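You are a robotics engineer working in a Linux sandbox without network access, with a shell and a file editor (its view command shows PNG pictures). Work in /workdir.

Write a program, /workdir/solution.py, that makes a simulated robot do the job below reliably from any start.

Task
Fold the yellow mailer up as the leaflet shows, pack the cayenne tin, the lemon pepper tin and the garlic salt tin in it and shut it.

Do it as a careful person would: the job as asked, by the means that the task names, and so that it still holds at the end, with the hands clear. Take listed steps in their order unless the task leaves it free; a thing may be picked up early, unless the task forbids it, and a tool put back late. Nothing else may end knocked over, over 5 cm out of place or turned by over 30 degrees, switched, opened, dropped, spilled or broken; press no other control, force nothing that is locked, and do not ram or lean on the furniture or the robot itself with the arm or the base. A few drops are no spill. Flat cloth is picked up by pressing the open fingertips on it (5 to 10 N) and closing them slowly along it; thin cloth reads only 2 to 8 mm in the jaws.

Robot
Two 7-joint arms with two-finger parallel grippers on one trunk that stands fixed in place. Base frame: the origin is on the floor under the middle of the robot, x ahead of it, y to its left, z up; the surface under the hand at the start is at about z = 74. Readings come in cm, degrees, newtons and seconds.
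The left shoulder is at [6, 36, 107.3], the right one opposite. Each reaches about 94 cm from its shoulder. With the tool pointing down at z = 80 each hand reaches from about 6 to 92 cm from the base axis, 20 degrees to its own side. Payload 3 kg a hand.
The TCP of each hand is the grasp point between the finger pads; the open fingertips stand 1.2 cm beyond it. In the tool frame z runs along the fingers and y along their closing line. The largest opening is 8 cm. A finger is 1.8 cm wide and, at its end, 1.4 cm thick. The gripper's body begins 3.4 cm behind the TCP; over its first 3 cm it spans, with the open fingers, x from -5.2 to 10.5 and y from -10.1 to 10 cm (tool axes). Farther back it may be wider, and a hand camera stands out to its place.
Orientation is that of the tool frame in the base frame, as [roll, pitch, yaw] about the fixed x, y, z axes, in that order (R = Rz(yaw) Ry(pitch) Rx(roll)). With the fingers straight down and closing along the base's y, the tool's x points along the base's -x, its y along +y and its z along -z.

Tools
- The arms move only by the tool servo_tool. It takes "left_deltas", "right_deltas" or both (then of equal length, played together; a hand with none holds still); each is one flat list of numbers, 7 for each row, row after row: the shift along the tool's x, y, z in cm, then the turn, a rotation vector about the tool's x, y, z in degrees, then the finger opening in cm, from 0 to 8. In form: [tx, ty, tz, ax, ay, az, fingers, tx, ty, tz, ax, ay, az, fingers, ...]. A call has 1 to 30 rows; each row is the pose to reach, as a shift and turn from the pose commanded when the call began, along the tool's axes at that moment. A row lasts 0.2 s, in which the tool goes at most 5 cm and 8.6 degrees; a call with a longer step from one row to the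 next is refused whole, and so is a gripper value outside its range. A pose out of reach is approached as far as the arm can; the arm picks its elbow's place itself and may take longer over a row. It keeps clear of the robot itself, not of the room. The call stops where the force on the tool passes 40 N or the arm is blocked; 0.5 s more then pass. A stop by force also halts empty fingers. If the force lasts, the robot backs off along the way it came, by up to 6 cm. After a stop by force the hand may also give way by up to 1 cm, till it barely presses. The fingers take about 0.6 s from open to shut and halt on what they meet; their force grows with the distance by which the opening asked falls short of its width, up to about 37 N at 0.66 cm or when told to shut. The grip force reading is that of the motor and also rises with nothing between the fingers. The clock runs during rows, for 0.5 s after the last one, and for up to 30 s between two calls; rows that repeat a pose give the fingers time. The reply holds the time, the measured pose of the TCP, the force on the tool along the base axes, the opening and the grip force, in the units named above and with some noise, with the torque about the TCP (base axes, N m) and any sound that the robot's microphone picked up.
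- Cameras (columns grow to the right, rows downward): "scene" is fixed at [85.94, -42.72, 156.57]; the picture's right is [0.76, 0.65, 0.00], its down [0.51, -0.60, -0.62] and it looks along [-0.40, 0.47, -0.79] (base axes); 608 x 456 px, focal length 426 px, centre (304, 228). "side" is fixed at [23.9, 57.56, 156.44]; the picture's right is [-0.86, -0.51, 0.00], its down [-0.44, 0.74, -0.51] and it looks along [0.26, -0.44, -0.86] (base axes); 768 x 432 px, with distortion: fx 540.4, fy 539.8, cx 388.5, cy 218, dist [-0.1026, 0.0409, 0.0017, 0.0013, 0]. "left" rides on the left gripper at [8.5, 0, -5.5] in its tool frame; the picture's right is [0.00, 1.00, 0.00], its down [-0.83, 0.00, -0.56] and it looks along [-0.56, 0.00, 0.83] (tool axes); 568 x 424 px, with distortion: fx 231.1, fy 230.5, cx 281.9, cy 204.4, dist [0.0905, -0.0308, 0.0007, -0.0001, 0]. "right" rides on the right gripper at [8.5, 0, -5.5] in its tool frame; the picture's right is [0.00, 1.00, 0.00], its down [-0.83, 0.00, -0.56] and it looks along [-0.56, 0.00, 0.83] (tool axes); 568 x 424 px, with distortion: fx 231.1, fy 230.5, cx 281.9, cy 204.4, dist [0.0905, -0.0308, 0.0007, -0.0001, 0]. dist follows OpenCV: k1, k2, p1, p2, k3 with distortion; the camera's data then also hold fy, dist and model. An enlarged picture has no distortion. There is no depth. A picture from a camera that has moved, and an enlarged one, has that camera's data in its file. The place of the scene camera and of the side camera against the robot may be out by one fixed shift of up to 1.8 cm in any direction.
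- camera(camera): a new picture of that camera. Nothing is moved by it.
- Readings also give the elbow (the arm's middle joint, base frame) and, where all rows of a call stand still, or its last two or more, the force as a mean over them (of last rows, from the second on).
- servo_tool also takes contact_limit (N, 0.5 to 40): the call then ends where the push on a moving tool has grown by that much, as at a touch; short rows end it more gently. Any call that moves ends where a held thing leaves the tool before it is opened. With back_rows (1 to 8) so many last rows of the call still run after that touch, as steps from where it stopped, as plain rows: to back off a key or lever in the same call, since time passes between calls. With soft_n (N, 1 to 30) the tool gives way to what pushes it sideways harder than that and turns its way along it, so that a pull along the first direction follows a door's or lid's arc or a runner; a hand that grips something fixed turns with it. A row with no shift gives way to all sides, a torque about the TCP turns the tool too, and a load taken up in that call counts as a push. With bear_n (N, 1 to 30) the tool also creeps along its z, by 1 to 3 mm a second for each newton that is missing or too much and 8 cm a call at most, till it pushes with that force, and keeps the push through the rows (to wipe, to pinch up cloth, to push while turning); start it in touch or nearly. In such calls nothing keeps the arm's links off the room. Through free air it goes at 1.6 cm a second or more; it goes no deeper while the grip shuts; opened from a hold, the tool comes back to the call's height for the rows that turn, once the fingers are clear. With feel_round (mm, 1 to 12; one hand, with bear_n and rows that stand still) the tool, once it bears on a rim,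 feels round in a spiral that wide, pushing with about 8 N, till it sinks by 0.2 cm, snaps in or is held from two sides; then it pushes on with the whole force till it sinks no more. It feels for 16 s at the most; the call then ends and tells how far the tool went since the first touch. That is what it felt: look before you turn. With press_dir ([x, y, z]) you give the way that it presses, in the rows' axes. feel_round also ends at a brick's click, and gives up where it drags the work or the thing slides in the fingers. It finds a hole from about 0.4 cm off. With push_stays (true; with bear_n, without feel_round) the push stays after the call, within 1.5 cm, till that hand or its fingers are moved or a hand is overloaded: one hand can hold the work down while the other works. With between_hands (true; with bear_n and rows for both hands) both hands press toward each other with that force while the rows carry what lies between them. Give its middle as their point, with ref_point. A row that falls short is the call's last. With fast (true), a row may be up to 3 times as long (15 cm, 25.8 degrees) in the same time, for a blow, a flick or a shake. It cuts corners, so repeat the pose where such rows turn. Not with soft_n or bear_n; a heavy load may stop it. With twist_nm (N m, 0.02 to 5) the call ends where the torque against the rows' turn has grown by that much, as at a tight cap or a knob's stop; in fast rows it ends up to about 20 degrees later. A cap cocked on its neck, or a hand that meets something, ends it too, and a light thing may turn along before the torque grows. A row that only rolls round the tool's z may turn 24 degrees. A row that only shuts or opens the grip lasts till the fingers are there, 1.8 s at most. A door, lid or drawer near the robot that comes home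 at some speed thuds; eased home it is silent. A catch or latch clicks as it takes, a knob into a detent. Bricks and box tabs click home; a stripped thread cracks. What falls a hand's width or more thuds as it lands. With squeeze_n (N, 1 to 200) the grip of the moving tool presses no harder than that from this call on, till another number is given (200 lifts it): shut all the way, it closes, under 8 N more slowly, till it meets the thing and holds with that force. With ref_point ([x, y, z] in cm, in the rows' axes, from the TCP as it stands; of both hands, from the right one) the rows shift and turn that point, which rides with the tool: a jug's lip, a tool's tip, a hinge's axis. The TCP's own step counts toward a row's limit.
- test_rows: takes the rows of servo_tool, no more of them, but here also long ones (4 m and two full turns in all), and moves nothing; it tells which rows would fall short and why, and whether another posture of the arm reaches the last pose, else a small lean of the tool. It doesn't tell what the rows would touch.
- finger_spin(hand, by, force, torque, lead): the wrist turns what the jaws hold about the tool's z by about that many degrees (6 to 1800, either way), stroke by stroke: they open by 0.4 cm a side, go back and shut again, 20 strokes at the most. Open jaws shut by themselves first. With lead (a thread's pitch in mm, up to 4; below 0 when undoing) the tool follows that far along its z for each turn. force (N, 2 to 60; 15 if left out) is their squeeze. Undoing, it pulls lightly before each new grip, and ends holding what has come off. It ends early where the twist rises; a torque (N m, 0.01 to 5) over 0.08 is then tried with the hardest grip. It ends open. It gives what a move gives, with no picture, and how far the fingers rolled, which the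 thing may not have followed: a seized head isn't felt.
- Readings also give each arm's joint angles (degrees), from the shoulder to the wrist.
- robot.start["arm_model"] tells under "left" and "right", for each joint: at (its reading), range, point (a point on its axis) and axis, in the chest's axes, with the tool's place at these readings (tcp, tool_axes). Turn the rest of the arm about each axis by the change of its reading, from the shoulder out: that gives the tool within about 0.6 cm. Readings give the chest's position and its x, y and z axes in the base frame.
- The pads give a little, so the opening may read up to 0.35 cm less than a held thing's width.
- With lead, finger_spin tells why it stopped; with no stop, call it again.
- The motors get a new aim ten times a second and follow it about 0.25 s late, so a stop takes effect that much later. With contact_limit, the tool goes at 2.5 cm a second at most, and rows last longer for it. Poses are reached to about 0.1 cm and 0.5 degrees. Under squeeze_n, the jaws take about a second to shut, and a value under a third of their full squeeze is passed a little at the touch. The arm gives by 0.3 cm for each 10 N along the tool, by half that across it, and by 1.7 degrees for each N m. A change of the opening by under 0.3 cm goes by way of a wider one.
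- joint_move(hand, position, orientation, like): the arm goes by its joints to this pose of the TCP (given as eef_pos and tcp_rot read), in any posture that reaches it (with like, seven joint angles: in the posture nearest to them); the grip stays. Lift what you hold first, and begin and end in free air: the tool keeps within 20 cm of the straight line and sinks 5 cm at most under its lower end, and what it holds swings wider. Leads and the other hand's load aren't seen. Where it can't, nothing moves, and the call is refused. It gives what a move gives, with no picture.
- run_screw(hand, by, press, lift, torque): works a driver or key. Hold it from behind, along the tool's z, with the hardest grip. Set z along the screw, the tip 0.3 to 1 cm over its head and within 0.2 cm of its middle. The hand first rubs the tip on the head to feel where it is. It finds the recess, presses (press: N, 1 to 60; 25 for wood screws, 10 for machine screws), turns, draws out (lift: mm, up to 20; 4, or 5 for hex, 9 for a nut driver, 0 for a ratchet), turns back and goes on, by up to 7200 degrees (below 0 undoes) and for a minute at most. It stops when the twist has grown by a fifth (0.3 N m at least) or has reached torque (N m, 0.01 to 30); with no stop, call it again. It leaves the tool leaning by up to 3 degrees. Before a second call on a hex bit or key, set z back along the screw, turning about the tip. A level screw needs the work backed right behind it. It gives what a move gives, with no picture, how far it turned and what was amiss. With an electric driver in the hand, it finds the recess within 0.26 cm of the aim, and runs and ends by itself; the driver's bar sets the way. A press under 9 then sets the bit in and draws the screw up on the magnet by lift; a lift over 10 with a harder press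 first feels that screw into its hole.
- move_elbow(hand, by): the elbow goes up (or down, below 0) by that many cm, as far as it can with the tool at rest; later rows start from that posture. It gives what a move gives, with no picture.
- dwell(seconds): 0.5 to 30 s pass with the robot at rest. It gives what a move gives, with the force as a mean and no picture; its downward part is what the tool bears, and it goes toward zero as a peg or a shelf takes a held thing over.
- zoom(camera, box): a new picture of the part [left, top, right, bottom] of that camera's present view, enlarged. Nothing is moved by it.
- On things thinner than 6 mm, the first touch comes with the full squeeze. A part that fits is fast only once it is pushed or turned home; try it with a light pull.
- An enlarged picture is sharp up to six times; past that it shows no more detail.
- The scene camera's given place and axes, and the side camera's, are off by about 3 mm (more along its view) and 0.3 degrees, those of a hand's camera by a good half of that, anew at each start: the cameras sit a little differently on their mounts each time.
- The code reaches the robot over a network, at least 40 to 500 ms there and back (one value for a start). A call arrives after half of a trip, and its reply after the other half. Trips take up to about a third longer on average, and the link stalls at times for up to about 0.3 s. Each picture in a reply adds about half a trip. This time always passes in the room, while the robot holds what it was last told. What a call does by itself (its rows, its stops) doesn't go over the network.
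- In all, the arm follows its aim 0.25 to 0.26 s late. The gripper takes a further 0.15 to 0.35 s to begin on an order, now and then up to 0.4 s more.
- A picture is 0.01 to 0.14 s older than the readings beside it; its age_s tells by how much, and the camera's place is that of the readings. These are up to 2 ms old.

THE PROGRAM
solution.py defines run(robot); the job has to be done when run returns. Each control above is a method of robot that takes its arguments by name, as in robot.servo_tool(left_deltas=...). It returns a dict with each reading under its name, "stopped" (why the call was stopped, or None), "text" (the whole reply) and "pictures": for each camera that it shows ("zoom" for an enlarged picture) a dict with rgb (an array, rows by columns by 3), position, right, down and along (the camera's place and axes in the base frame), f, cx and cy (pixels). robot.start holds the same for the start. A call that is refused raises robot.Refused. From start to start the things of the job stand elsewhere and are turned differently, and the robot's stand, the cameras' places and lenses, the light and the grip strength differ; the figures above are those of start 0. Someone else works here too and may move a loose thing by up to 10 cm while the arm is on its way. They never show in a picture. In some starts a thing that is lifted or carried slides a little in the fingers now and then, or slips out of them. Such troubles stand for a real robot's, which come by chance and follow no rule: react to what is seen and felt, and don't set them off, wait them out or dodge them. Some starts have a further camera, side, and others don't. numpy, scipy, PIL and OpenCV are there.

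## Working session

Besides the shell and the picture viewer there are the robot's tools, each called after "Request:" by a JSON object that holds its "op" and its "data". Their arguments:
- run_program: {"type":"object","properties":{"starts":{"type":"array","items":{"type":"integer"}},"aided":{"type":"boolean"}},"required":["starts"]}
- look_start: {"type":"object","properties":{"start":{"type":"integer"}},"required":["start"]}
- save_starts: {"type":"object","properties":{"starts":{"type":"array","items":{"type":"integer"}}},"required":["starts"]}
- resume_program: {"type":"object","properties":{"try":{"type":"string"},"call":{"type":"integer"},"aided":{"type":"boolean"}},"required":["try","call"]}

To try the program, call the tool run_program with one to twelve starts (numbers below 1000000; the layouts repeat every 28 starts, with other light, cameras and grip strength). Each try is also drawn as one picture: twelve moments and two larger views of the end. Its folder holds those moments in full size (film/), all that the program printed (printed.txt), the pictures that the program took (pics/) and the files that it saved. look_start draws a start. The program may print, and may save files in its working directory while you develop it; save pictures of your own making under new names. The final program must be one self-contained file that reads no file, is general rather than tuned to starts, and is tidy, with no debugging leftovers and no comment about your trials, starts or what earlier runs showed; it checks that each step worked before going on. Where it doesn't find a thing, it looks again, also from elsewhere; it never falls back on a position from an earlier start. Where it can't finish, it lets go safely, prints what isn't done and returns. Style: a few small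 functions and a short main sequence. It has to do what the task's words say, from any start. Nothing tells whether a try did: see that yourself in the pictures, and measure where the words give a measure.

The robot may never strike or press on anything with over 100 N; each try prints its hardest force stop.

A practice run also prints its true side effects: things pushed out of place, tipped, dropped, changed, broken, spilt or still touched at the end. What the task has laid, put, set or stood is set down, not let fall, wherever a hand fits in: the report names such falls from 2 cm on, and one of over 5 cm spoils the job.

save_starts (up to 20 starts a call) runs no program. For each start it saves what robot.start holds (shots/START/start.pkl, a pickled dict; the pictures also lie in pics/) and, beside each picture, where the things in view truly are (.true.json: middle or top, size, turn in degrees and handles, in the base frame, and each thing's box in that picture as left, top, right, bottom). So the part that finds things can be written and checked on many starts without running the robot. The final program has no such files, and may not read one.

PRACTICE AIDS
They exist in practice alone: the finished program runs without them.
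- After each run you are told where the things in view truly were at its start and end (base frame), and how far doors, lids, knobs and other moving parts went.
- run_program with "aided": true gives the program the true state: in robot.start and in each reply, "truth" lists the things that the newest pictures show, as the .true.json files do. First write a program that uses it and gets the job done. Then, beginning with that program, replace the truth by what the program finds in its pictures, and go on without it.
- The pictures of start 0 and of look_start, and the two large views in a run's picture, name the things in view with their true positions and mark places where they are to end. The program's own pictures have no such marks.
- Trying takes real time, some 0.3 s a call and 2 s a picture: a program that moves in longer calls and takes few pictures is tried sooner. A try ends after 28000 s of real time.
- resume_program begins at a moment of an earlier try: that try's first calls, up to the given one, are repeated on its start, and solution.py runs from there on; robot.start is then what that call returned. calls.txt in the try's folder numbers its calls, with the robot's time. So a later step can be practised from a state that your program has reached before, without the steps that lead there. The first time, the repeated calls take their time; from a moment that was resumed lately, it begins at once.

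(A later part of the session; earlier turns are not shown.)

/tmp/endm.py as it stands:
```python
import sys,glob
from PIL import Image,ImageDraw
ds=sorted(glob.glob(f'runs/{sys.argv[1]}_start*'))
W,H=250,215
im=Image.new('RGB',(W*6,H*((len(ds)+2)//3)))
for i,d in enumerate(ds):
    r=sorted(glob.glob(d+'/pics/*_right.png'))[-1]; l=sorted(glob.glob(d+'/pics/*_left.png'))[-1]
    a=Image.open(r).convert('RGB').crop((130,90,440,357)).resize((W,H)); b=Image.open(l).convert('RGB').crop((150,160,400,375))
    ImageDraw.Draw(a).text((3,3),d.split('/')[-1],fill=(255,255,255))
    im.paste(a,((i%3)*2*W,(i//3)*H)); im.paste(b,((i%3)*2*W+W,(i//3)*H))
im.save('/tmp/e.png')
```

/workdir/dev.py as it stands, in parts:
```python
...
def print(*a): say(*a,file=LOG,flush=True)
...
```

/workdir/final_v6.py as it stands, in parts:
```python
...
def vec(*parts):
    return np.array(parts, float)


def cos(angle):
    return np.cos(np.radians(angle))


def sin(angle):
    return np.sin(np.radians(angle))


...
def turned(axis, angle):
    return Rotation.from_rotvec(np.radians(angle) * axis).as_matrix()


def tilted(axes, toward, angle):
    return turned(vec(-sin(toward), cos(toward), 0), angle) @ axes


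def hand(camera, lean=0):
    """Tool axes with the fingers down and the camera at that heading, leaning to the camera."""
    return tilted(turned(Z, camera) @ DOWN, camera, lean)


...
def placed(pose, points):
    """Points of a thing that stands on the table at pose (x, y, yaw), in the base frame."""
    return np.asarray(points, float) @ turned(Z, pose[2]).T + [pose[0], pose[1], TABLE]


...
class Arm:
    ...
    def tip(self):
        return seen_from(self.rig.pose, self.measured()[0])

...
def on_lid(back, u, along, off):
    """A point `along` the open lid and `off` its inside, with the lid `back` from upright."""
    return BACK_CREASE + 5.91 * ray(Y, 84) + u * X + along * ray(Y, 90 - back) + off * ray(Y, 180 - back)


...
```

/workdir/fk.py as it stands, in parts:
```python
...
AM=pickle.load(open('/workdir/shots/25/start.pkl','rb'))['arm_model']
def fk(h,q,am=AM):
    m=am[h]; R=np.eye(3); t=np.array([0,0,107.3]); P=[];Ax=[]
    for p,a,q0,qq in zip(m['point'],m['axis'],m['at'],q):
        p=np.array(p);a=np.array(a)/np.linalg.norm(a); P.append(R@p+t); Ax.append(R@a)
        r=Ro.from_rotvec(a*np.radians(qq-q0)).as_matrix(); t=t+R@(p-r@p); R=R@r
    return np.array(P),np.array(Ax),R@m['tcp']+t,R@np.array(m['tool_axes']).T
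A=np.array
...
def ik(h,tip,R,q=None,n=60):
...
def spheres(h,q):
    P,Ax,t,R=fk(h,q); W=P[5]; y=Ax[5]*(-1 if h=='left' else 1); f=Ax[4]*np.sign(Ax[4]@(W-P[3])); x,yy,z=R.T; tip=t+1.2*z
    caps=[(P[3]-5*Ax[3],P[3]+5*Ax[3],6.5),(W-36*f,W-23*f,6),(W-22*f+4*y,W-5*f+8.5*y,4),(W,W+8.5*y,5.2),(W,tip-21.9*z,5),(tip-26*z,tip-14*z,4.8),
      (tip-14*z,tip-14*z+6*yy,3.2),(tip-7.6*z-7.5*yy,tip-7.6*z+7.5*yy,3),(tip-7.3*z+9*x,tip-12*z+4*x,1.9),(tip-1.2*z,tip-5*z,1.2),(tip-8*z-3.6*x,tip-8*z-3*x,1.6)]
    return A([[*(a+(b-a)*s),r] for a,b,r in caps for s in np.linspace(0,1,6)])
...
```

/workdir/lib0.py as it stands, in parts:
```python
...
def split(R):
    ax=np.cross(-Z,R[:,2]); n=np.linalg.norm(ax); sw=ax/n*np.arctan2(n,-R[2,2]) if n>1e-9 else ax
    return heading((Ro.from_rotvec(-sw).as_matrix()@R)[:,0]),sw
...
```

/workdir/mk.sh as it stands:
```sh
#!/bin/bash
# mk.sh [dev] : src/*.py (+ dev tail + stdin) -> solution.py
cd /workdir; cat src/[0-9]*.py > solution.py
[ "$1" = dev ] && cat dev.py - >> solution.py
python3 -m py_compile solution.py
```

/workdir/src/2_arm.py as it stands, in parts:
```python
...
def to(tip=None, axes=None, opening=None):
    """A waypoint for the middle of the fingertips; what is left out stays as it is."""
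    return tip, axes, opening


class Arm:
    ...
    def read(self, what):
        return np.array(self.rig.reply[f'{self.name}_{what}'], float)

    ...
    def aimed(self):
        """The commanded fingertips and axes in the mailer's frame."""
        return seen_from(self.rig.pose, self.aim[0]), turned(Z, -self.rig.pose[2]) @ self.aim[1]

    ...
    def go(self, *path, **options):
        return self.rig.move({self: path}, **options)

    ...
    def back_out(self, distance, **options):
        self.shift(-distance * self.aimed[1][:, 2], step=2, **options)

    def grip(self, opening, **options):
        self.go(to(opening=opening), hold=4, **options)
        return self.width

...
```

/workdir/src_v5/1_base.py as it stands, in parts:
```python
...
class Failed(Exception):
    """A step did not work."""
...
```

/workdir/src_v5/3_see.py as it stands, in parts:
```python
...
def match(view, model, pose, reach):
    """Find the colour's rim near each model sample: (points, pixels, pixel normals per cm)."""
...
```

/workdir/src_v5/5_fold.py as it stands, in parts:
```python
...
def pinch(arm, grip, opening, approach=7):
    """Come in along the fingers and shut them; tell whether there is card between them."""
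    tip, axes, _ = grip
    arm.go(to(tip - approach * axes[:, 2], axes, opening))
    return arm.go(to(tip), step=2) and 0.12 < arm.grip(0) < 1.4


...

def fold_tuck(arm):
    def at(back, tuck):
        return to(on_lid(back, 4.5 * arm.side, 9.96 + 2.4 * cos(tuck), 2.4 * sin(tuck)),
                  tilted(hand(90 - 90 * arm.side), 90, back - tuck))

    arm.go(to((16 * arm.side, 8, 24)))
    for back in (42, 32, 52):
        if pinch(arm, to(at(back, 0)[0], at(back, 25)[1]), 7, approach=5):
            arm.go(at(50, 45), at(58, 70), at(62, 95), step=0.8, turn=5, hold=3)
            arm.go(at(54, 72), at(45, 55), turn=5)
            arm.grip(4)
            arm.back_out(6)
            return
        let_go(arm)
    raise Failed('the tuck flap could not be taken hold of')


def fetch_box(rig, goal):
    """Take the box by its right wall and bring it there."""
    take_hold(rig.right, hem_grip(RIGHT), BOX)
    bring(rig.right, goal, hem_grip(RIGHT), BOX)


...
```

```bash
cd /workdir && cat fk.py; head -30 clear.py; for f in $(grep -l fold_tuck runs/*/joints.txt | tail -24); do echo -n "$(echo $f | cut -d/ -f2) "; grep fold_tuck $f | sed -n 2p; done; grep fold_tuck -B3 -A1 runs/116_start174/joints.txt; grep -l "near the other arm" runs/*/printed.txt runs/*/log.txt 2>/dev/null | tail; grep -h "near the other arm" runs/*/log.txt | cut -c1-60 | tail
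```

```text
import numpy as np, pickle
from scipy.spatial.transform import Rotation as Ro
AM=pickle.load(open('/workdir/shots/25/start.pkl','rb'))['arm_model']
def fk(h,q,am=AM):
    m=am[h]; R=np.eye(3); t=np.array([0,0,107.3]); P=[];Ax=[]
    for p,a,q0,qq in zip(m['point'],m['axis'],m['at'],q):
        p=np.array(p);a=np.array(a)/np.linalg.norm(a); P.append(R@p+t); Ax.append(R@a)
        r=Ro.from_rotvec(a*np.radians(qq-q0)).as_matrix(); t=t+R@(p-r@p); R=R@r
    return np.array(P),np.array(Ax),R@m['tcp']+t,R@np.array(m['tool_axes']).T
A=np.array
Q0={'left':A([5.,10,2,115,0,52,6]),'right':A([15.,5,5,120,0,53,17])}
def ik(h,tip,R,q=None,n=60):
    q=(Q0[h] if q is None else q).astype(float).copy(); rg=A(AM[h]['range'])
    tgt=A(tip)-1.2*R[:,2]
    for i in range(n):
        P,Ax,t,Rc=fk(h,q); e=np.r_[tgt-t,20*Ro.from_matrix(R@Rc.T).as_rotvec()]
        if np.abs(e).max()<0.01: break
        J=np.vstack([np.cross(Ax,t-P).T,20*Ax.T]); d=J.T@np.linalg.solve(J@J.T+4*np.eye(6),e)
        d*=min(1,0.25/np.abs(d).max()); q+=np.degrees(d); q[:6]=np.clip(q[:6],rg[:6,0],rg[:6,1])
    q[6]=(q[6]+225)%360-225
    return q,np.abs(e).max()
def spheres(h,q):
    P,Ax,t,R=fk(h,q); W=P[5]; y=Ax[5]*(-1 if h=='left' else 1); f=Ax[4]*np.sign(Ax[4]@(W-P[3])); x,yy,z=R.T; tip=t+1.2*z
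    caps=[(P[3]-5*Ax[3],P[3]+5*Ax[3],6.5),(W-36*f,W-23*f,6),(W-22*f+4*y,W-5*f+8.5*y,4),(W,W+8.5*y,5.2),(W,tip-21.9*z,5),(tip-26*z,tip-14*z,4.8),
      (tip-14*z,tip-14*z+6*yy,3.2),(tip-7.6*z-7.5*yy,tip-7.6*z+7.5*yy,3),(tip-7.3*z+9*x,tip-12*z+4*x,1.9),(tip-1.2*z,tip-5*z,1.2),(tip-8*z-3.6*x,tip-8*z-3*x,1.6)]
    return A([[*(a+(b-a)*s),r] for a,b,r in caps for s in np.linspace(0,1,6)])
def gap(ql,qr):
    a,b=spheres('left',ql)[:42],spheres('right',qr)[:42]
    d=np.linalg.norm(a[:,None,:3]-b[None,:,:3],axis=2)-a[:,None,3]-b[None,:,3]; i=np.unravel_index(d.argmin(),d.shape); return float(round(d.min(),1)),int(i[0]//6),int(i[1]//6)
def check(frame,L,Rr):
    from lib0 import rot,Z
    M=rot(Z,frame[2]); o=A([frame[0],frame[1],74.])
    (ql,el),(qr,er)=ik('left',o+M@A(L[0],float),M@L[1]),ik('right',o+M@A(Rr[0],float),M@Rr[1])
    return gap(ql,qr),float(round(el,1)),float(round(er,1)),ql.round().astype(int),qr.round().astype(int)
from lib0 import *
def grid(poly,h=0.35):
    P=A(poly,float); pts=[a+(b-a)*t for a,b in zip(P,np.roll(P,-1,0)) for t in np.arange(0,1,h/np.linalg.norm(b-a))]
    lo,hi=P.min(0),P.max(0)
    pts+=[A([x,y]) for x in np.arange(lo[0],hi[0],0.8) for y in np.arange(lo[1],hi[1],0.8) if cv2.pointPolygonTest(P.astype('f4'),(x,y),False)>0]
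    return A(pts)
rect=lambda a,b,c,d:[(a,c),(b,c),(b,d),(a,d)]
GW=grid([(0,.29),(.88,.44),(1.78,.94),(3.58,2.44),(4.98,4.24),(4.98,7.54),(0,9.34)]); GL=grid(rect(-8.72,8.72,0,9.96)); GT=grid(rect(-8.3,8.3,0,5.28)); GB=grid(rect(-9.55,9.55,0,5.91)); GH=grid(rect(-5.2,5.2,0,6.2))
def lidframe(bw,l):
    O=vz(5.15,0.14)+5.91*vz(*cs(bw)); c,s=cs(bw+l); return O,vz(c,s),vz(-s,c)
def panels(bw=83,l=-28,wl=0,wr=0,t=0,fw=90):
    O,S,N=lidframe(bw,l); o={}
    o['lid']=O+GL[:,:1]*X+GL[:,1:]*S
    o['tuck']=O+9.96*S+GT[:,:1]*X+GT[:,1:]*(cs(t)[0]*S+cs(t)[1]*N)
    for n,sg,w in (('wl',-1,wl),('wr',1,wr)): o[n]=O+8.72*sg*X+GW[:,1:]*S+GW[:,:1]*(cs(w)[0]*sg*X+cs(w)[1]*N)
    o['back']=vz(5.15,0.14)+GB[:,:1]*X+GB[:,1:]*vz(*cs(bw)); o['front']=vz(-5.15,0.14)+GB[:,:1]*X+GB[:,1:]*vz(-cs(fw)[0],cs(fw)[1])
    o['hems']=np.vstack([u*X+GH[:,:1]*Y+GH[:,1:]*Z for u in (-9.82,-9.14,9.14,9.82)])
    return o
def boxes(g):
    B={}
    for s in (-1,1):
        B['f%+d'%s]=((0,s*(g/2+.7),.95),(.9,.7,.95)); B['k%+d'%s]=((0,s*(g/2+1.2),2.6),(.95,.75,.7)); B['b%+d'%s]=((0,s*(g/2+1.7),3.95),(1.05,.9,.65))
    B.update(palm=((0,0,5.8),(2.2,10.2,1.2)),body=((0,0,9.1),(3.1,10.2,2.1)),block=((-2.6,0,9.6),(2.6,2,2.3)),wrist=((0,0,18),(4.2,4.2,7)),cam=((8.9,0,7.3),(1.8,1.6,1.8)),arm=((5.5,0,10),(3,0.8,2)))
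    return B
def dist(P,tip,R,g):
    Q=(P-A(tip))@R*[1,1,-1]; o={}
    for n,(c,h) in boxes(g).items():
        q=np.abs(Q-c)-h; o[n]=(np.linalg.norm(np.maximum(q,0),axis=1)+np.minimum(q.max(1),0)).min()-0.14
    n=min(o,key=o.get); return o[n],n
def report(pose,lim=1.0,**k):
098_start74 200 fold_tuck        L  136  -29 -132  128 -102   18    1  R   83   44  -32  116   -2   12   64  E   14  -10  125
099_start58 212 fold_tuck        L   54   28  -34  126  102    0 -164  R   86   45  -33  116    5   12   59  E   12   -9  124
099_start61 188 fold_tuck        L  136  -24 -133  134 -107   15    8  R   92   44  -36  120    7   12   60  E   10   -9  126
099_start63 200 fold_tuck        L   45   26  -24  126   99   -4 -163  R   85   45  -33  116    4   12   60  E   13   -9  125
099_start67 191 fold_tuck        L  136  -30 -131  128 -103   19    0  R   93   49  -39  116   24   14   45  E   10   -8  123
099_start71 190 fold_tuck        L   49   26  -28  126  101   -2 -165  R   92   48  -38  115   21   13   47  E   10   -8  123
099_start76 198 fold_tuck        L  132  -32 -127  129 -103   21    0  R   90   47  -36  116   15   12   51  E   11   -9  124
102_start118 193 fold_tuck        L  134  -31 -130  128 -102   20   -1  R   91   48  -37  115   18   13   50  E   10   -8  124
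102_start131 191 fold_tuck        L    5   19   17  143   53  -20 -126  R   93   43  -36  121    5   11   62  E    9   -9  126
104_start118 201 fold_tuck        L  131  -32 -127  129 -104   21    0  R   86   45  -33  116    3   12   60  E   13  -10  125
104_start131 190 fold_tuck        L   15   18    6  145   44  -19 -116  R   92   43  -36  121    3   11   63  E   10   -9  126
104_start34 209 fold_tuck        L  132  -32 -128  129 -104   20    0  R   92   49  -38  115   22   14   47  E   10   -8  123
104_start6 189 fold_tuck        L  130  -33 -126  129 -104   22    0  R   83   44  -32  116   -2   12   63  E   13  -10  125
105_start117 191 fold_tuck        L  134  -25 -131  134 -108   16    8  R   92   44  -36  120    7   11   60  E   10   -9  126
105_start119 217 fold_tuck        L  132  -32 -128  129 -104   21    0  R   92   48  -38  115   22   13   46  E   10   -8  123
105_start131 216 fold_tuck        L    2   20   21  142   57  -22 -130  R   93   43  -36  121    4   11   63  E    9   -9  126
105_start34 211 fold_tuck        L  134  -31 -130  128 -103   20    0  R   86   45  -34  116    4   12   59  E   13   -9  125
105_start41 192 fold_tuck        L   12   24   11  130   74  -17 -146  R   93   49  -39  115   24   14   44  E   10   -8  123
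105_start6 190 fold_tuck        L  137  -30 -133  128 -102   18    1  R   83   44  -32  116   -2   12   64  E   14  -10  125
107_start141 202 fold_tuck        L   14   24    9  130   74  -16 -146  R   91   48  -37  116   17   13   50  E   10   -8  124
107_start145 191 fold_tuck        L  135  -24 -132  134 -107   16    8  R   92   44  -36  120    8   11   59  E   10   -9  126
107_start146 196 fold_tuck        L  136  -30 -132  128 -102   18    0  R   90   47  -36  115   15   13   51  E   11   -8  124
107_start149 200 fold_tuck        L  133  -29 -130  131 -104   19    2  R   90   46  -36  118   11   12   56  E   10   -9  125
111_start164 207 fold_tuck        L  135  -30 -131  128 -102   19    1  R   85   45  -33  116    3   12   60  E   13   -9  125
runs/125_start210/printed.txt
```

```bash
cd /workdir && cat > /tmp/g.py <<'E'
import sys,glob,re,collections
sys.path.insert(0,'/workdir')
from fk import *
def gap2(ql,qr):
    a,b=spheres('left',ql),spheres('right',qr)
    d=np.linalg.norm(a[:,None,:3]-b[None,:,:3],axis=2)-a[:,None,3]-b[None,:,3]; i=np.unravel_index(d.argmin(),d.shape); return float(round(d.min(),1)),int(i[0]//6),int(i[1]//6)
worst=collections.defaultdict(list)
fs=[f for f in sorted(glob.glob('runs/*/joints.txt')) if int(f[5:8])>=int(sys.argv[1])]
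for f in fs:
    T=[];per={}
    for l in open(f):
        m=re.match(r'\s*(\d+) (\S+)\s+L(.*) R(.*) E',l)
        if not m: continue
        ql,qr=(A(m[k].split(),float) for k in (3,4))
        if m[2] not in('fold_tuck','pinch','fold_wing') and len(sys.argv)<3: continue
        g=gap2(ql,qr); per[m[2]]=min(per.get(m[2],(99,)),g)
        if m[2]=='fold_tuck': T.append((g,ql.astype(int),qr.astype(int),fk('left',ql)[0][3].round()))
    for k,g in per.items(): worst[k].append(g)
    if T: t=min(T,key=lambda t:t[0]); print(f[5:-11],[x[0][0] for x in T],t[0][1:],t[1],t[3])
for k,v in sorted(worst.items(),key=lambda kv:min(kv[1]))[:14]: print(k,min(v),np.median([g[0] for g in v]))
print(AM['left']['range'])
E
time python3 /tmp/g.py 105 all; grep -B8 -A2 fold_tuck runs/107_start141/joints.txt;  grep -B6 -A1 fold_tuck runs/107_start145/joints.txt
```

```text
105_start117 [16.8, 4.8, 8.2, 7.8, 10.1] (7, 7) [ 134  -25 -131  134 -108   16    8] [ 23.  45. 134.]
105_start119 [16.7, 4.7, 8.4, 8.4, 10.8] (7, 7) [ 132  -32 -128  129 -104   21    0] [ 25.  47. 131.]
105_start131 [16.8, 1.1, 7.1, 7.1, 9.1] (3, 4) [   2   20   21  142   57  -22 -130] [ 24.  32. 134.]
105_start34 [17.1, 5.6, 8.5, 9.1, 10.8] (7, 7) [ 134  -31 -130  128 -103   20    0] [ 25.  47. 132.]
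105_start41 [12.5, 1.3, 7.6, 7.1, 9.3] (3, 4) [  12   24   11  130   74  -17 -146] [ 25.  30. 133.]
105_start6 [17.1, 4.9, 8.6, 9.0, 10.2] (7, 7) [ 137  -30 -133  128 -102   18    1] [ 25.  46. 132.]
107_start141 [18.3, 1.9, 8.1, 8.1, 10.6] (3, 4) [  14   24    9  130   74  -16 -146] [ 25.  30. 133.]
107_start145 [15.2, 5.0, 7.8, 8.4, 9.9] (7, 7) [ 135  -24 -132  134 -107   16    8] [ 23.  44. 134.]
107_start146 [17.3, 5.5, 9.0, 9.0, 10.3] (7, 7) [ 136  -30 -132  128 -102   18    0] [ 25.  46. 132.]
107_start149 [17.9, 5.8, 8.6, 9.0, 11.4] (7, 7) [ 133  -29 -130  131 -104   19    2] [ 24.  46. 132.]
111_start164 [17.4, 5.9, 8.3, 8.6, 10.4] (7, 7) [ 135  -30 -131  128 -102   19    1] [ 25.  46. 132.]
fold_ears (0.1, 3, 3) 2.0
g (0.2, 3, 3) 1.0
sink_hem (0.2, 3, 5) 3.5
fold_tuck (1.1, 3, 4) 4.9
latch_hem (1.3, 3, 3) 4.1
crease_back (1.8, 10, 10) 2.6
pinch (2.0, 3, 6) 3.7
_go (2.0, 10, 10) 4.25
calibrate (2.1, 2, 5) 6.6
_p (2.7, 10, 10) 2.8499999999999996
let_go (2.9, 10, 7) 3.5
stand_back_wall (3.1, 3, 3) 4.2
fold_mailer (3.7, 3, 3) 7.8
roll_hem (4.0, 3, 3) 4.8
[[-164.0, 164.0], [-99.0, 99.0], [-164.0, 164.0], [6.0, 174.0], [-164.0, 164.0], [-33.0, 179.0], [-209.0, 119.0]]
188 carry            L   25  -19  -41  160  -21   37  -53  R   91   48  -37  116   18   13   50  E   11   -8  124
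189 carry            L   25  -19  -41  160  -21   37  -53  R   91   47  -37  116   18   13   50  E   11   -8  124
190 perch            L   29  -19  -34  162  -19   36  -43  R   91   47  -37  116   18   13   50  E   11   -8  124
192 fold_wing        L   32   33  -43  126   84   60 -141  R   91   48  -37  116   17   13   50  E   11   -8  124
193 fold_wing        L   42   24  -41  133   86   51 -136  R   91   48  -38  115   18   13   50  E   11   -8  124
194 fold_wing        L   42   27  -42  131   87   53 -137  R   91   48  -38  115   18   13   50  E   11   -8  124
195 fold_wing        L   36   20  -52  134   73   59 -138  R   91   48  -37  116   17   13   50  E   11   -8  124
196 fold_wing        L   75    5  -76  135    7   44  -61  R   91   48  -37  116   17   13   50  E   10   -8  124
198 fold_tuck        L   73    6  -76  129    8   50  -62  R   91   48  -37  116   17   13   50  E   10   -8  124
199 pinch            L   46   36  -46   94   26   79  -98  R   91   48  -37  116   17   13   50  E   10   -8  124
200 pinch            L   47   38  -45  100   29   72 -100  R   91   48  -37  116   17   13   50  E   10   -8  124
201 pinch            L   47   38  -45  100   28   73 -100  R   91   48  -37  115   17   13   50  E   10   -8  124
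202 fold_tuck        L   14   24    9  130   74  -16 -146  R   91   48  -37  116   17   13   50  E   10   -8  124
203 fold_tuck        L   64   25  -53  128   35   32 -104  R   91   48  -37  116   17   13   50  E   10   -8  124
204 fold_tuck        L   64   25  -53  128   35   31 -104  R   91   48  -37  116   17   13   50  E   10   -8  124
205 fold_tuck        L   76   17  -66  129   23   36  -96  R   91   48  -37  116   17   13   50  E   10   -8  124
206 let_go           L   76   17  -66  129   23   36  -96  R   90   48  -37  116   17   13   50  E   11   -8  124
207 let_go           L   76   17  -66  129   23   36  -96  R  101   39  -45  122   14   17   52  E    7  -11  128
179 perch            L  127   39 -119  165   48   48  -90  R   92   44  -36  120    8   11   59  E   10   -9  125
181 fold_wing        L  119  -32 -128  138   42   22 -124  R   92   44  -36  120    8   11   59  E   10   -9  125
182 fold_wing        L  120  -29 -117  144   53   16 -124  R   93   44  -36  120    8   12   60  E   10   -9  125
183 fold_wing        L  122  -31 -120  142   51   15 -123  R   92   44  -36  120    8   12   60  E   10   -9  125
184 fold_wing        L  102  -16 -116  144   48   35 -127  R   92   44  -36  120    8   11   59  E   10   -9  125
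185 fold_wing        L  106   14 -107  141   20   45  -70  R   92   44  -36  120    8   11   59  E   10   -9  125
187 fold_tuck        L  104   14 -107  136   18   50  -70  R   92   44  -36  120    8   11   59  E   10   -9  126
188 pinch            L  136  -40 -117  104  -30   77  -60  R   92   44  -36  120    8   11   59  E   10   -9  126
189 pinch            L  136  -41 -120  109  -32   70  -58  R   92   44  -36  120    8   11   59  E   10   -9  125
190 pinch            L  136  -41 -120  109  -32   71  -59  R   92   44  -36  120    8   11   59  E   10   -9  126
191 fold_tuck        L  135  -24 -132  134 -107   16    8  R   92   44  -36  120    8   11   59  E   10   -9  126
192 fold_tuck        L  123  -26 -114  134  -47   33  -46  R   92   44  -36  120    8   11   59  E   10   -9  126
193 fold_tuck        L  122  -26 -114  134  -47   33  -46  R   92   44  -36  120    8   11   59  E   10   -9  126
194 fold_tuck        L  106  -19  -95  135  -35   38  -54  R   92   44  -36  120    8   11   59  E   10   -9  126
195 let_go           L  106  -20  -95  135  -35   38  -54  R   92   44  -36  120    8   11   59  E   10   -9  126
real	0m4.201s
user	0m4.094s
sys	0m0.123s
```

```bash
cd /workdir && cat > /tmp/g2.py <<'E'
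import sys,glob,re
sys.path.insert(0,'/workdir')
import final_v6 as S
from final_v6 import on_lid,cos,sin,tilted,hand,placed,turned,Z,vec
from fk import *
def gap2(ql,qr):
    a,b=spheres('left',ql),spheres('right',qr)
    d=np.linalg.norm(a[:,None,:3]-b[None,:,:3],axis=2)-a[:,None,3]-b[None,:,3]; return float(d.min())
fs=[f for f in sorted(glob.glob('runs/*/joints.txt')) if int(f[5:8])>=96]
done=[]
for f in fs:
    L=[re.match(r'\s*(\d+) (\S+)\s+L(.*) R(.*) E',l) for l in open(f) if 'fold_tuck' in l]
    if len(L)<3: continue
    q0,qr,qe=A(L[0][3].split(),float),A(L[0][4].split(),float),A(L[1][3].split(),float)
    if any(np.abs(qe-d).max()<8 for d in done): continue
    done.append(qe)
    _,_,t,R=fk('right',qr); tip=t+1.2*R[:,2]; pose=vec(tip[0]+2,tip[1]+9.48,-90); M=turned(Z,-90)
    _,_,t,R0=fk('left',q0); p0=t+1.2*R0[:,2]
    out=[f[5:-11],'true',qe[[0,4,5,6]].astype(int),round(gap2(qe,qr),1)]
    for lean,u in ((0,4.5),(8,5),(14,5)):
        at=lambda b,k:(placed(pose,on_lid(b,-u,9.96+2.4*cos(k),2.4*sin(k))),M@tilted(hand(180,lean),90,b-k))
        g=(at(42,0)[0],at(42,25)[1]); way=[(p0,R0),(g[0]-5*g[1][:,2],g[1]),g,at(50,45),at(58,70),at(62,95)]
        q=q0.copy(); mg=99; me=0
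        for a,b in zip(way,way[1:]):
            rv=Ro.from_matrix(b[1]@a[1].T).as_rotvec()
            for s in np.linspace(0,1,6)[1:]:
                q,e=ik('left',a[0]+s*(b[0]-a[0]),Ro.from_rotvec(s*rv).as_matrix()@a[1],q,30); me=max(me,e); mg=min(mg,gap2(q,qr))
        out+=['|',q[[0,4,5,6]].astype(int),round(mg,1),'e%.1f'%me]
    print(*out)
E
time python3 /tmp/g2.py
```

```text
096_start28 true [ 137 -103   17    3] 5.4 | [ 164 -101    5    8] 5.3 e0.0 | [ 155 -113   -2   15] 6.0 e1.6 | [157 -25 -15 -71] 4.2 e0.0
096_start47 true [ 137 -109   14   11] 5.2 | [ 152 -109    8   16] 5.3 e0.0 | [ 148 -126    0   28] 6.2 e0.0 | [164 -28 -20 -66] 4.6 e0.0
096_start53 true [ 129 -104   22    0] 4.9 | [ 131 -104   19    1] 4.9 e0.0 | [ 129 -107   10    0] 5.9 e0.0 | [ 128 -108    3   -3] 6.5 e0.0
096_start59 true [  35  106   -8 -174] 4.9 | [   7   66  -17 -141] 1.4 e0.0 | [  45  107    7 -176] 6.0 e0.0 | [  47  106   16 -177] 6.7 e0.0
098_start47 true [   4   55  -21 -128] 2.4 | [  10   47  -20 -119] 0.7 e0.0 | [  52  119    6 -186] 6.3 e0.0 | [  53  114   14 -184] 6.8 e0.0
099_start58 true [  54  102    0 -164] 3.7 | [  50  104   -1 -168] 2.9 e0.0 | [  54  107   11 -173] 6.1 e0.0 | [  53  107   18 -176] 6.8 e0.0
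099_start63 true [  45   99   -4 -163] 3.1 | [  40  101   -5 -167] 2.7 e0.0 | [  49  106    8 -172] 5.9 e0.0 | [  49  106   17 -175] 6.7 e0.0
104_start131 true [  15   44  -19 -116] -0.2 | [  12   47  -18 -119] 0.7 e0.0 | [  47  117    5 -185] 6.2 e0.0 | [  50  113   14 -183] 6.7 e0.0
105_start41 true [  12   74  -17 -146] 1.3 | [   9   69  -16 -143] 1.5 e0.0 | [  44  106    7 -175] 5.9 e0.0 | [  45  106   15 -176] 6.8 e0.0
real	0m1.442s
user	0m1.545s
sys	0m0.071s
```

```bash
cd /workdir && sed -i 's/((0,4.5),(8,5),(14,5))/((3,5),(5,4.5),(5,5.5),(6,5))/; s/\.max()<8 for d/.max()<5 for d/' /tmp/g2.py && python3 /tmp/g2.py
```

```text
096_start28 true [ 137 -103   17    3] 5.4 | [ 162 -106    1   11] 5.8 e0.0 | [ 161 -108    0   13] 5.7 e0.0 | [ 159 -109    0   13] 6.3 e0.0 | [ 159 -111   -1   14] 6.1 e0.0
096_start47 true [ 137 -109   14   11] 5.2 | [ 154 -116    4   21] 5.8 e0.0 | [ 156 -121    1   26] 5.6 e0.0 | [ 154 -122    1   27] 6.3 e0.0 | [ 154 -124    0   28] 6.0 e0.0
096_start53 true [ 129 -104   22    0] 4.9 | [ 130 -105   16    0] 5.5 e0.0 | [ 130 -106   14    0] 5.3 e0.0 | [ 128 -106   13    0] 6.0 e0.0 | [ 129 -106   12    0] 5.7 e0.0
096_start59 true [  35  106   -8 -174] 4.9 | [  39  108    0 -177] 4.1 e0.0 | [  42  108    2 -176] 4.5 e0.0 | [  42  108    3 -177] 5.3 e0.0 | [  43  108    4 -176] 5.3 e0.0
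096_start74 true [  36  102   -7 -169] 4.5 | [  39  108    0 -176] 4.2 e0.0 | [  42  107    2 -175] 4.7 e0.0 | [  42  107    3 -176] 5.4 e0.0 | [  43  107    4 -175] 5.4 e0.0
098_start47 true [   4   55  -21 -128] 2.4 | [  50  124    0 -190] 5.2 e0.0 | [  51  122    2 -188] 5.4 e0.0 | [  50  122    2 -189] 6.1 e0.0 | [  51  121    3 -187] 6.1 e0.0
099_start58 true [  54  102    0 -164] 3.7 | [  52  106    4 -171] 4.4 e0.0 | [  53  107    6 -171] 4.7 e0.0 | [  52  107    7 -173] 5.4 e0.0 | [  53  107    8 -172] 5.4 e0.0
099_start63 true [  45   99   -4 -163] 3.1 | [  45  104    1 -170] 4.1 e0.0 | [  48  105    4 -170] 4.5 e0.0 | [  47  105    4 -172] 5.2 e0.0 | [  48  105    5 -171] 5.2 e0.0
104_start131 true [  15   44  -19 -116] -0.2 | [  44  123   -1 -190] 4.7 e0.0 | [  46  120    1 -188] 5.3 e0.0 | [  45  120    1 -188] 6.0 e0.0 | [  46  119    3 -187] 6.0 e0.0
105_start41 true [  12   74  -17 -146] 1.3 | [  39  107   -1 -175] 3.9 e0.0 | [  42  106    2 -174] 4.4 e0.0 | [  42  106    2 -175] 5.1 e0.0 | [  43  106    4 -175] 5.1 e0.0
```

```bash
cd /workdir && python3 - <<'E'
p='src/5_fold.py'; s=open(p).read()
old=s[s.index("def fold_tuck(arm):"):s.index("def fetch_box")]
new='''def fold_tuck(arm):
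    """Pinch the tuck flap and bend it forward, with the wrist leaning away from the other arm."""
    def at(back, tuck):
        return to(on_lid(back, 5.5 * arm.side, 9.96 + 2.4 * cos(tuck), 2.4 * sin(tuck)),
                  tilted(hand(90 - 90 * arm.side, 6), 90, back - tuck))

    arm.go(to((16 * arm.side, 8, 24)))
    for back in (42, 32, 52):
        bent = False
        if pinch(arm, to(at(back, 0)[0], at(back, 25)[1]), 7, approach=5):
            with suppress(Failed):
                arm.go(at(50, 45), at(58, 70), at(62, 95), step=0.8, turn=5, hold=3)
            bent = arm.aimed[1][:, 2] @ at(62, 95)[1][:, 2] > cos(12)
            arm.go(at(54, 72), at(45, 55), turn=5)
        arm.grip(4)
        arm.back_out(6)
        if bent:
            return
    raise Failed('the tuck flap could not be bent')


'''
open(p,'w').write(s.replace(old,new))
E
cat > /tmp/g3.py <<'E'
import sys,glob,re,collections
sys.path.insert(0,'/workdir')
from fk import *
def gap2(ql,qr):
    a,b=spheres('left',ql),spheres('right',qr)
    d=np.linalg.norm(a[:,None,:3]-b[None,:,:3],axis=2)-a[:,None,3]-b[None,:,3]; i=np.unravel_index(d.argmin(),d.shape); return float(round(d.min(),1)),int(i[0]//6),int(i[1]//6)
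worst=collections.defaultdict(list)
for f in [f for f in sorted(glob.glob('runs/*/joints.txt')) if int(f[5:8])>=98]:
    per={}
    for l in open(f):
        m=re.match(r'\s*(\d+) (\S+)\s+L(.*) R(.*) E',l)
        if m and len(m[2])>3:
            ql,qr=(A(m[k].split(),float) for k in (3,4)); per[m[2]]=min(per.get(m[2],(99,)),gap2(ql,qr)+(f[5:-11],l.strip()))
    for k,g in per.items(): worst[k].append(g)
for k,v in sorted(worst.items(),key=lambda kv:min(kv[1]))[:6]:
    v.sort(); print(k,len(v),[g[0] for g in v[:12]],v[len(v)//2][0]); print('   ',v[0][1:])
E
python3 /tmp/g3.py; sed -n '/^def fold_ears/,/^def stand_back/p' src/5_fold.py
```

```text
fold_tuck 31 [-0.2, 1.1, 1.2, 1.3, 1.9, 2.4, 3.1, 3.1, 3.7, 4.7, 4.7, 4.8] 5.0
    (3, 4, '104_start131', '190 fold_tuck        L   15   18    6  145   44  -19 -116  R   92   43  -36  121    3   11   63  E   10   -9  126')
latch_hem 32 [-0.1, 0.2, 0.3, 0.3, 0.8, 1.0, 1.3, 1.3, 1.7, 1.7, 2.0, 2.2] 3.6
    (3, 5, '099_start63', '111 latch_hem        L   61   34  -45  142   62   25  -39  R   51   40    5  110   47   14  -80  E   22  -15  126')
fold_ears 31 [-0.0, 0.1, 0.4, 0.6, 0.6, 0.6, 1.1, 1.2, 1.2, 1.3, 1.4, 1.5] 2.1
    (3, 3, '104_start6', '75 fold_ears        L  138  -28 -134  156   25  -11  -73  R   53   40    2  110   52   15  -84  E   22  -15  126')
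sink_hem 15 [0.2, 0.5, 0.7, 0.7, 0.9, 3.5, 3.5, 3.5, 3.6, 3.8, 3.9, 4.0] 3.5
    (3, 5, '105_start41', '105 sink_hem         L   58   33  -42  142   61   24  -38  R   49   40    7  111   45   13  -80  E   23  -15  126')
pinch 31 [1.3, 1.6, 1.8, 2.0, 2.0, 2.9, 3.0, 3.1, 3.4, 3.4, 3.5, 3.6] 3.8
    (3, 6, '099_start71', '169 pinch            L  116  -26 -127  154   12   15 -116  R  100   47  -45  107   19   27   53  E    7   -8  124')
crease_back 32 [1.8, 1.8, 1.9, 2.1, 2.1, 2.1, 2.2, 2.3, 2.4, 2.4, 2.5, 2.5] 2.7
    (10, 10, '105_start117', '49 crease_back      L   16   18   -6  149   63   42 -160  R   51   44    4  115  -31   -4   19  E   23  -14  124')
def fold_ears(arm):
    side = arm.side
    for end, most, lean, roll, gap in ((-1, 144, 20, 0, 0.9), (1, 150, 29, 8, 1.9 if side == LEFT else 1.6)):
        axes = tilted(hand(-90 + 45 * side, lean), 90 - 45 * side, roll)
        start = ear_point(side, end, 0, axes) + end * gap * Y
        beside = start + 4 * side * X
        arm.go(to(beside + 8 * Z * (end < 0), axes, 0), to(beside), to(start))
        arm.go(*[to(ear_point(side, end, angle, axes)) for angle in np.linspace(0, most, 16)], step=1, hold=2)
        arm.go(*[to(ear_point(side, end, angle, axes)) for angle in range(most, 60, -20)],
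               to((17 * side, 0, 3.2)), step=1)


def stand_back_wall(arm):
```

```bash
cd /workdir && ./mk.sh && cp solution.py final_v7.py && awk 'length>120' solution.py; diff final_v6.py solution.py | wc -l; ls runs | grep -E 'start(22[0-9]|23[0-9]|24[0-9]|25[0-9])$'; python3 /tmp/endm.py 125
```

```text
28
```

View /tmp/e.png

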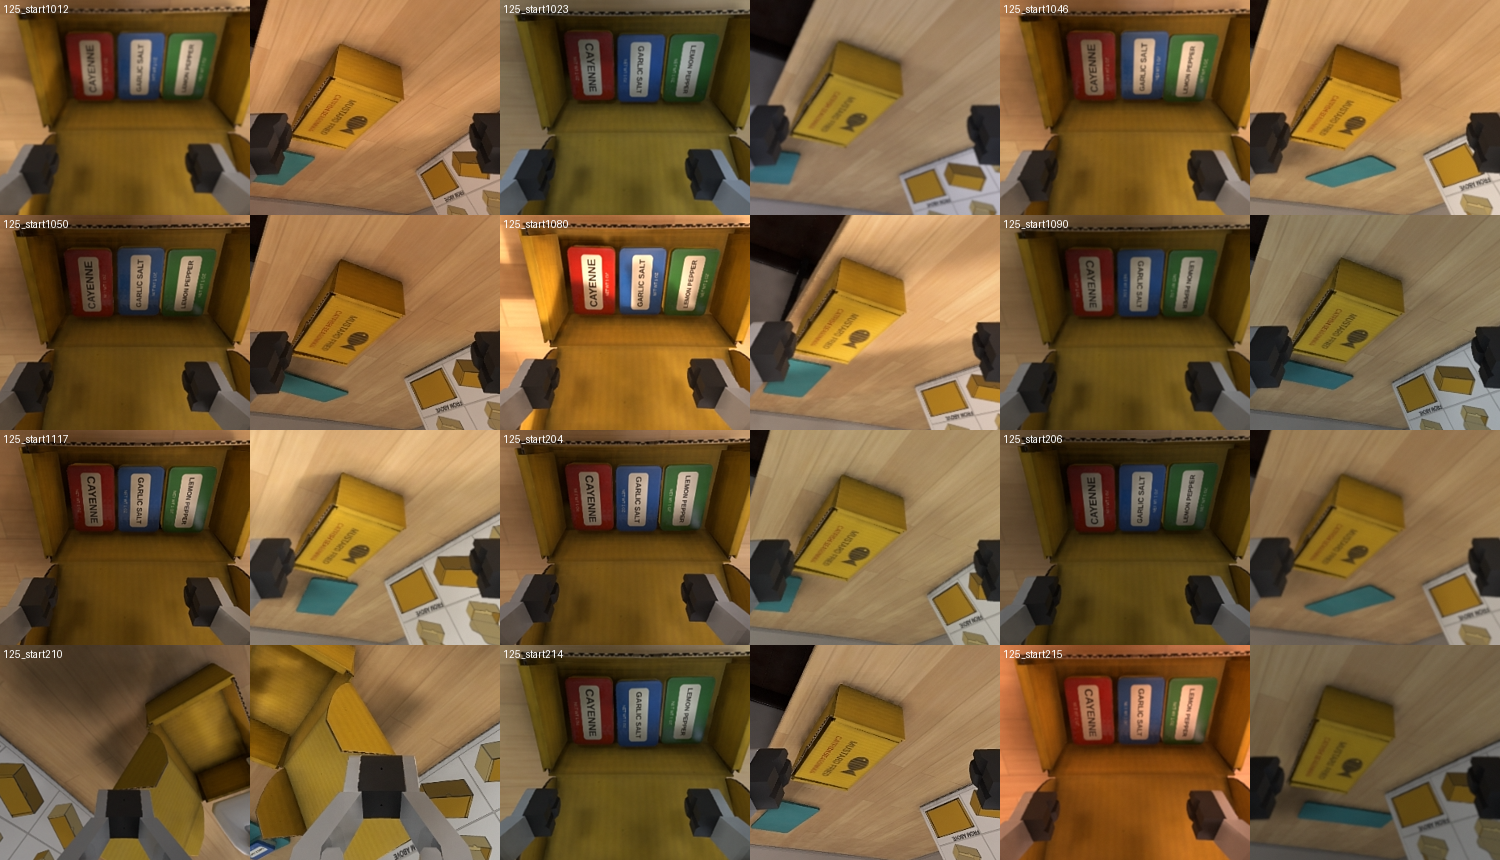

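Request:
{"op": "run_program", "data": {"starts": [210,224,225,226,227,229,230,231,233,235,236,237]}}

```text
start 210: the program ran to its end; ended at 722 s after 327 calls; force stops 1, the hardest at 40 N; side effects: none; picture: runs/126_start210/film.png
truly, at the start (base frame, cm): yellow mailer middle [52.2, 21.9, 74.1], turned -23.0 degrees; cayenne tin middle [47.2, -18.7, 75.6], turned -105.0 degrees; yellow mailer inside top [52.4, 22.3, 74.3], turned -23.0 degrees; lemon pepper tin middle [55.3, -21.3, 75.6], turned -110.0 degrees; garlic salt tin middle [63.4, -24.0, 75.6], turned -104.0 degrees; yellow mailer back wall middle [55.3, 29.4, 74.1], turned to -0.0 degrees (shut 90.0, open 0.0); yellow mailer left outer wall middle [40.4, 26.9, 74.1], turned to -0.0 degrees (shut 90.0, open 0.0); yellow mailer left back ear middle [44.4, 33.8, 74.1], turned to 0.0 degrees (shut 90.0, open 0.0); yellow mailer front wall middle [49.1, 14.5, 74.1], turned to 0.0 degrees (shut 90.0, open 0.0); yellow mailer left wall top middle [37.4, 28.1, 74.1], turned to -0.0 degrees (shut 90.0, open 0.0); yellow mailer left front ear middle [38.3, 19.1, 74.1], turned to -0.0 degrees (shut 90.0, open 0.0); yellow mailer left inner wall middle [34.4, 29.4, 74.1], turned to -0.0 degrees (shut 90.0, open 0.0); small teal board middle [55.3, -21.3, 74.4], turned -108.0 degrees; yellow mailer lid middle [58.4, 36.7, 74.1], turned to -0.0 degrees (shut 90.0, open 0.0); yellow mailer left lid wing middle [48.4, 40.9, 74.1], turned to 0.0 degrees (shut 90.0, open 0.0); yellow mailer right outer wall middle [64.0, 17.0, 74.1], turned to -0.0 degrees (shut 90.0, open 0.0)
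truly, at the end (base frame, cm): yellow mailer middle [50.1, 21.1, 74.1], turned -90.0 degrees; cayenne tin middle [50.5, 15.7, 75.1], turned 180.0 degrees; yellow mailer inside top [50.5, 21.1, 74.3], turned -90.0 degrees; lemon pepper tin middle [50.3, 26.4, 75.1], turned -180.0 degrees; garlic salt tin middle [50.5, 21.3, 75.1], turned 180.0 degrees; yellow mailer right wall top middle [50.1, 11.6, 80.0], turned to 92.6 degrees (shut 90.0, open 0.0); yellow mailer left wall top middle [50.0, 30.6, 80.1], turned to 86.4 degrees (shut 90.0, open 0.0); yellow mailer right front ear middle [46.9, 11.6, 77.2], turned to 89.4 degrees (shut 90.0, open 0.0); yellow mailer right outer wall middle [50.1, 11.2, 77.1], turned to 89.5 degrees (shut 90.0, open 0.0); yellow mailer left front ear middle [46.9, 30.6, 77.2], turned to 89.4 degrees (shut 90.0, open 0.0); yellow mailer right lid wing middle [50.2, 12.5, 77.7], turned to 93.5 degrees (shut 90.0, open 0.0); yellow mailer right inner wall middle [50.1, 12.0, 77.2], turned to 86.7 degrees (shut 90.0, open 0.0); yellow mailer left outer wall middle [50.0, 30.9, 77.1], turned to 89.5 degrees (shut 90.0, open 0.0); yellow mailer right back ear middle [53.0, 11.6, 76.9], turned to 89.4 degrees (shut 90.0, open 0.0); yellow mailer left inner wall middle [50.0, 30.2, 77.2], turned to 92.8 degrees (shut 90.0, open 0.0); yellow mailer left lid wing middle [50.1, 29.6, 77.7], turned to 95.0 degrees (shut 90.0, open 0.0)
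truly, parts that move: yellow mailer back wall turns from 90 (shut) to 0 (open) degrees: -0 at the start, -0 to 143.9 on the way, 91.3 at the end; yellow mailer left outer wall turns from 90 (shut) to 0 (open) degrees: -0 at the start, -0 to 90.1 on the way, 89.5 at the end; yellow mailer left back ear turns from 90 (shut) to 0 (open) degrees: 0 at the start, -20.8 to 144.2 on the way, 89.5 at the end; yellow mailer front wall turns from 90 (shut) to 0 (open) degrees: 0 at the start, 0 to 95.9 on the way, 84.4 at the end; yellow mailer left wall top turns from 90 (shut) to 0 (open) degrees: -0 at the start, -0 to 91.2 on the way, 86.4 at the end; yellow mailer left front ear turns from 90 (shut) to 0 (open) degrees: -0 at the start, -0 to 169.4 on the way, 89.4 at the end; yellow mailer left inner wall turns from 90 (shut) to 0 (open) degrees: -0 at the start, -0 to 109.6 on the way, 92.8 at the end; yellow mailer lid turns from 90 (shut) to 0 (open) degrees: -0 at the start, -56.8 to 91 on the way, 90.9 at the end
The mailer is folded, packed and shut.

start 224: the program ran to its end; ended at 706 s after 364 calls; force stops 1, the hardest at 40 N; side effects: none; picture: runs/126_start224/film.png
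truly, at the start (base frame, cm): yellow mailer middle [40.9, 18.7, 74.1], turned -118.0 degrees; cayenne tin middle [62.7, -19.7, 75.6], turned 156.0 degrees; yellow mailer inside top [41.3, 18.5, 74.3], turned -118.0 degrees; lemon pepper tin middle [58.8, -27.3, 75.6], turned 151.0 degrees; garlic salt tin middle [54.9, -34.8, 75.6], turned 157.0 degrees; small teal board middle [58.8, -27.3, 74.4], turned 153.0 degrees; yellow mailer leaflet middle [79.9, 16.9, 87.3], turned -103.0 degrees; yellow mailer left lid wing middle [60.2, 20.9, 74.1], turned to 0.0 degrees (shut 90.0, open 0.0); yellow mailer lid middle [55.1, 11.3, 74.1], turned to -0.0 degrees (shut 90.0, open 0.0); yellow mailer left back ear middle [53.4, 25.4, 74.1], turned to 0.0 degrees (shut 90.0, open 0.0); yellow mailer tuck flap middle [61.8, 7.7, 74.1], turned to -0.0 degrees (shut 90.0, open 0.0); yellow mailer back wall middle [48.1, 15.0, 74.1], turned to -0.0 degrees (shut 90.0, open 0.0); yellow mailer left outer wall middle [46.9, 30.1, 74.1], turned to -0.0 degrees (shut 90.0, open 0.0); yellow mailer left wall top middle [48.4, 33.0, 74.1], turned to -0.0 degrees (shut 90.0, open 0.0); yellow mailer right lid wing middle [50.1, 1.7, 74.1], turned to 0.0 degrees (shut 90.0, open 0.0); yellow mailer left inner wall middle [49.9, 35.8, 74.1], turned to -0.0 degrees (shut 90.0, open 0.0)
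truly, at the end (base frame, cm): yellow mailer middle [49.3, 22.0, 74.1], turned -90.0 degrees; cayenne tin middle [49.6, 16.7, 75.1], turned -180.0 degrees; yellow mailer inside top [49.7, 22.0, 74.3], turned -90.0 degrees; lemon pepper tin middle [49.9, 27.4, 75.1], turned -180.0 degrees; garlic salt tin middle [49.9, 22.1, 75.1], turned -180.0 degrees; yellow mailer right wall top middle [49.3, 12.4, 80.0], turned to 94.2 degrees (shut 90.0, open 0.0); yellow mailer left wall top middle [49.3, 31.5, 80.1], turned to 83.1 degrees (shut 90.0, open 0.0); yellow mailer right front ear middle [46.1, 12.4, 77.1], turned to 89.4 degrees (shut 90.0, open 0.0); yellow mailer right outer wall middle [49.3, 12.1, 77.1], turned to 89.5 degrees (shut 90.0, open 0.0); yellow mailer right lid wing middle [49.4, 13.4, 77.7], turned to 92.6 degrees (shut 90.0, open 0.0); yellow mailer right inner wall middle [49.3, 12.8, 77.1], turned to 85.1 degrees (shut 90.0, open 0.0); yellow mailer left front ear middle [46.1, 31.5, 77.1], turned to 89.4 degrees (shut 90.0, open 0.0); yellow mailer left outer wall middle [49.3, 31.8, 77.1], turned to 89.6 degrees (shut 90.0, open 0.0); yellow mailer right back ear middle [52.1, 12.5, 76.9], turned to 89.5 degrees (shut 90.0, open 0.0); yellow mailer left inner wall middle [49.3, 31.1, 77.3], turned to 96.1 degrees (shut 90.0, open 0.0); yellow mailer left lid wing middle [49.4, 30.5, 77.7], turned to 93.5 degrees (shut 90.0, open 0.0)
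truly, parts that move: yellow mailer left lid wing turns from 90 (shut) to 0 (open) degrees: 0 at the start, -1.5 to 172 on the way, 93.5 at the end; yellow mailer lid turns from 90 (shut) to 0 (open) degrees: -0 at the start, -56.4 to 91.4 on the way, 91.3 at the end; yellow mailer left back ear turns from 90 (shut) to 0 (open) degrees: 0 at the start, -20.6 to 141.7 on the way, 89.5 at the end; yellow mailer tuck flap turns from 90 (shut) to 0 (open) degrees: -0 at the start, -0.5 to 116.2 on the way, 88.2 at the end; yellow mailer back wall turns from 90 (shut) to 0 (open) degrees: -0 at the start, -0 to 143.8 on the way, 91.3 at the end; yellow mailer left outer wall turns from 90 (shut) to 0 (open) degrees: -0 at the start, -0 to 90.5 on the way, 89.6 at the end; yellow mailer left wall top turns from 90 (shut) to 0 (open) degrees: -0 at the start, -0 to 85.5 on the way, 83.1 at the end; yellow mailer right lid wing turns from 90 (shut) to 0 (open) degrees: 0 at the start, 0 to 172 on the way, 92.6 at the end
The mailer is folded, packed and shut.

start 225: the program ran to its end; ended at 686 s after 341 calls; force stops 0; side effects: none; picture: runs/126_start225/film.png
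truly, at the start (base frame, cm): yellow mailer middle [50.5, 23.8, 74.1], turned -121.0 degrees; cayenne tin middle [75.1, -13.7, 75.6], turned 105.0 degrees; yellow mailer inside top [50.8, 23.6, 74.3], turned -121.0 degrees; lemon pepper tin middle [66.8, -15.5, 75.6], turned 100.0 degrees; garlic salt tin middle [58.5, -17.3, 75.6], turned 106.0 degrees; small teal board middle [66.8, -15.5, 74.4], turned 102.0 degrees; yellow mailer left back ear middle [63.4, 29.8, 74.1], turned to 0.0 degrees (shut 90.0, open 0.0); yellow mailer left lid wing middle [69.9, 24.8, 74.1], turned to 0.0 degrees (shut 90.0, open 0.0); yellow mailer back wall middle [57.5, 19.6, 74.1], turned to -0.0 degrees (shut 90.0, open 0.0); yellow mailer left outer wall middle [57.1, 34.8, 74.1], turned to -0.0 degrees (shut 90.0, open 0.0); yellow mailer left wall top middle [58.8, 37.6, 74.1], turned to -0.0 degrees (shut 90.0, open 0.0); yellow mailer lid middle [64.3, 15.5, 74.1], turned to -0.0 degrees (shut 90.0, open 0.0); yellow mailer left inner wall middle [60.4, 40.3, 74.1], turned to -0.0 degrees (shut 90.0, open 0.0); yellow mailer leaflet middle [88.9, 27.4, 87.3], turned -79.0 degrees; yellow mailer left front ear middle [49.7, 37.9, 74.1], turned to -0.0 degrees (shut 90.0, open 0.0); yellow mailer tuck flap middle [70.8, 11.6, 74.1], turned to -0.0 degrees (shut 90.0, open 0.0)
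truly, at the end (base frame, cm): yellow mailer middle [49.9, 21.5, 74.1], turned -90.0 degrees; cayenne tin middle [50.8, 16.1, 75.1], turned 1.0 degrees; yellow mailer inside top [50.3, 21.5, 74.3], turned -90.0 degrees; lemon pepper tin middle [50.6, 26.8, 75.1], turned 0.0 degrees; garlic salt tin middle [50.4, 21.6, 75.1], turned 0.0 degrees; yellow mailer right wall top middle [49.9, 12.0, 80.0], turned to 94.2 degrees (shut 90.0, open 0.0); yellow mailer left wall top middle [49.9, 31.1, 80.1], turned to 87.4 degrees (shut 90.0, open 0.0); yellow mailer right front ear middle [46.8, 12.0, 77.1], turned to 89.4 degrees (shut 90.0, open 0.0); yellow mailer right outer wall middle [49.9, 11.7, 77.1], turned to 89.5 degrees (shut 90.0, open 0.0); yellow mailer left front ear middle [46.7, 31.0, 77.1], turned to 89.4 degrees (shut 90.0, open 0.0); yellow mailer right lid wing middle [50.0, 12.9, 77.8], turned to 91.2 degrees (shut 90.0, open 0.0); yellow mailer right inner wall middle [49.9, 12.4, 77.1], turned to 85.1 degrees (shut 90.0, open 0.0); yellow mailer left outer wall middle [49.9, 31.4, 77.1], turned to 89.5 degrees (shut 90.0, open 0.0); yellow mailer right back ear middle [52.8, 12.0, 76.9], turned to 89.4 degrees (shut 90.0, open 0.0); yellow mailer left lid wing middle [49.9, 30.2, 77.8], turned to 92.2 degrees (shut 90.0, open 0.0); yellow mailer left inner wall middle [49.9, 30.7, 77.2], turned to 91.9 degrees (shut 90.0, open 0.0)
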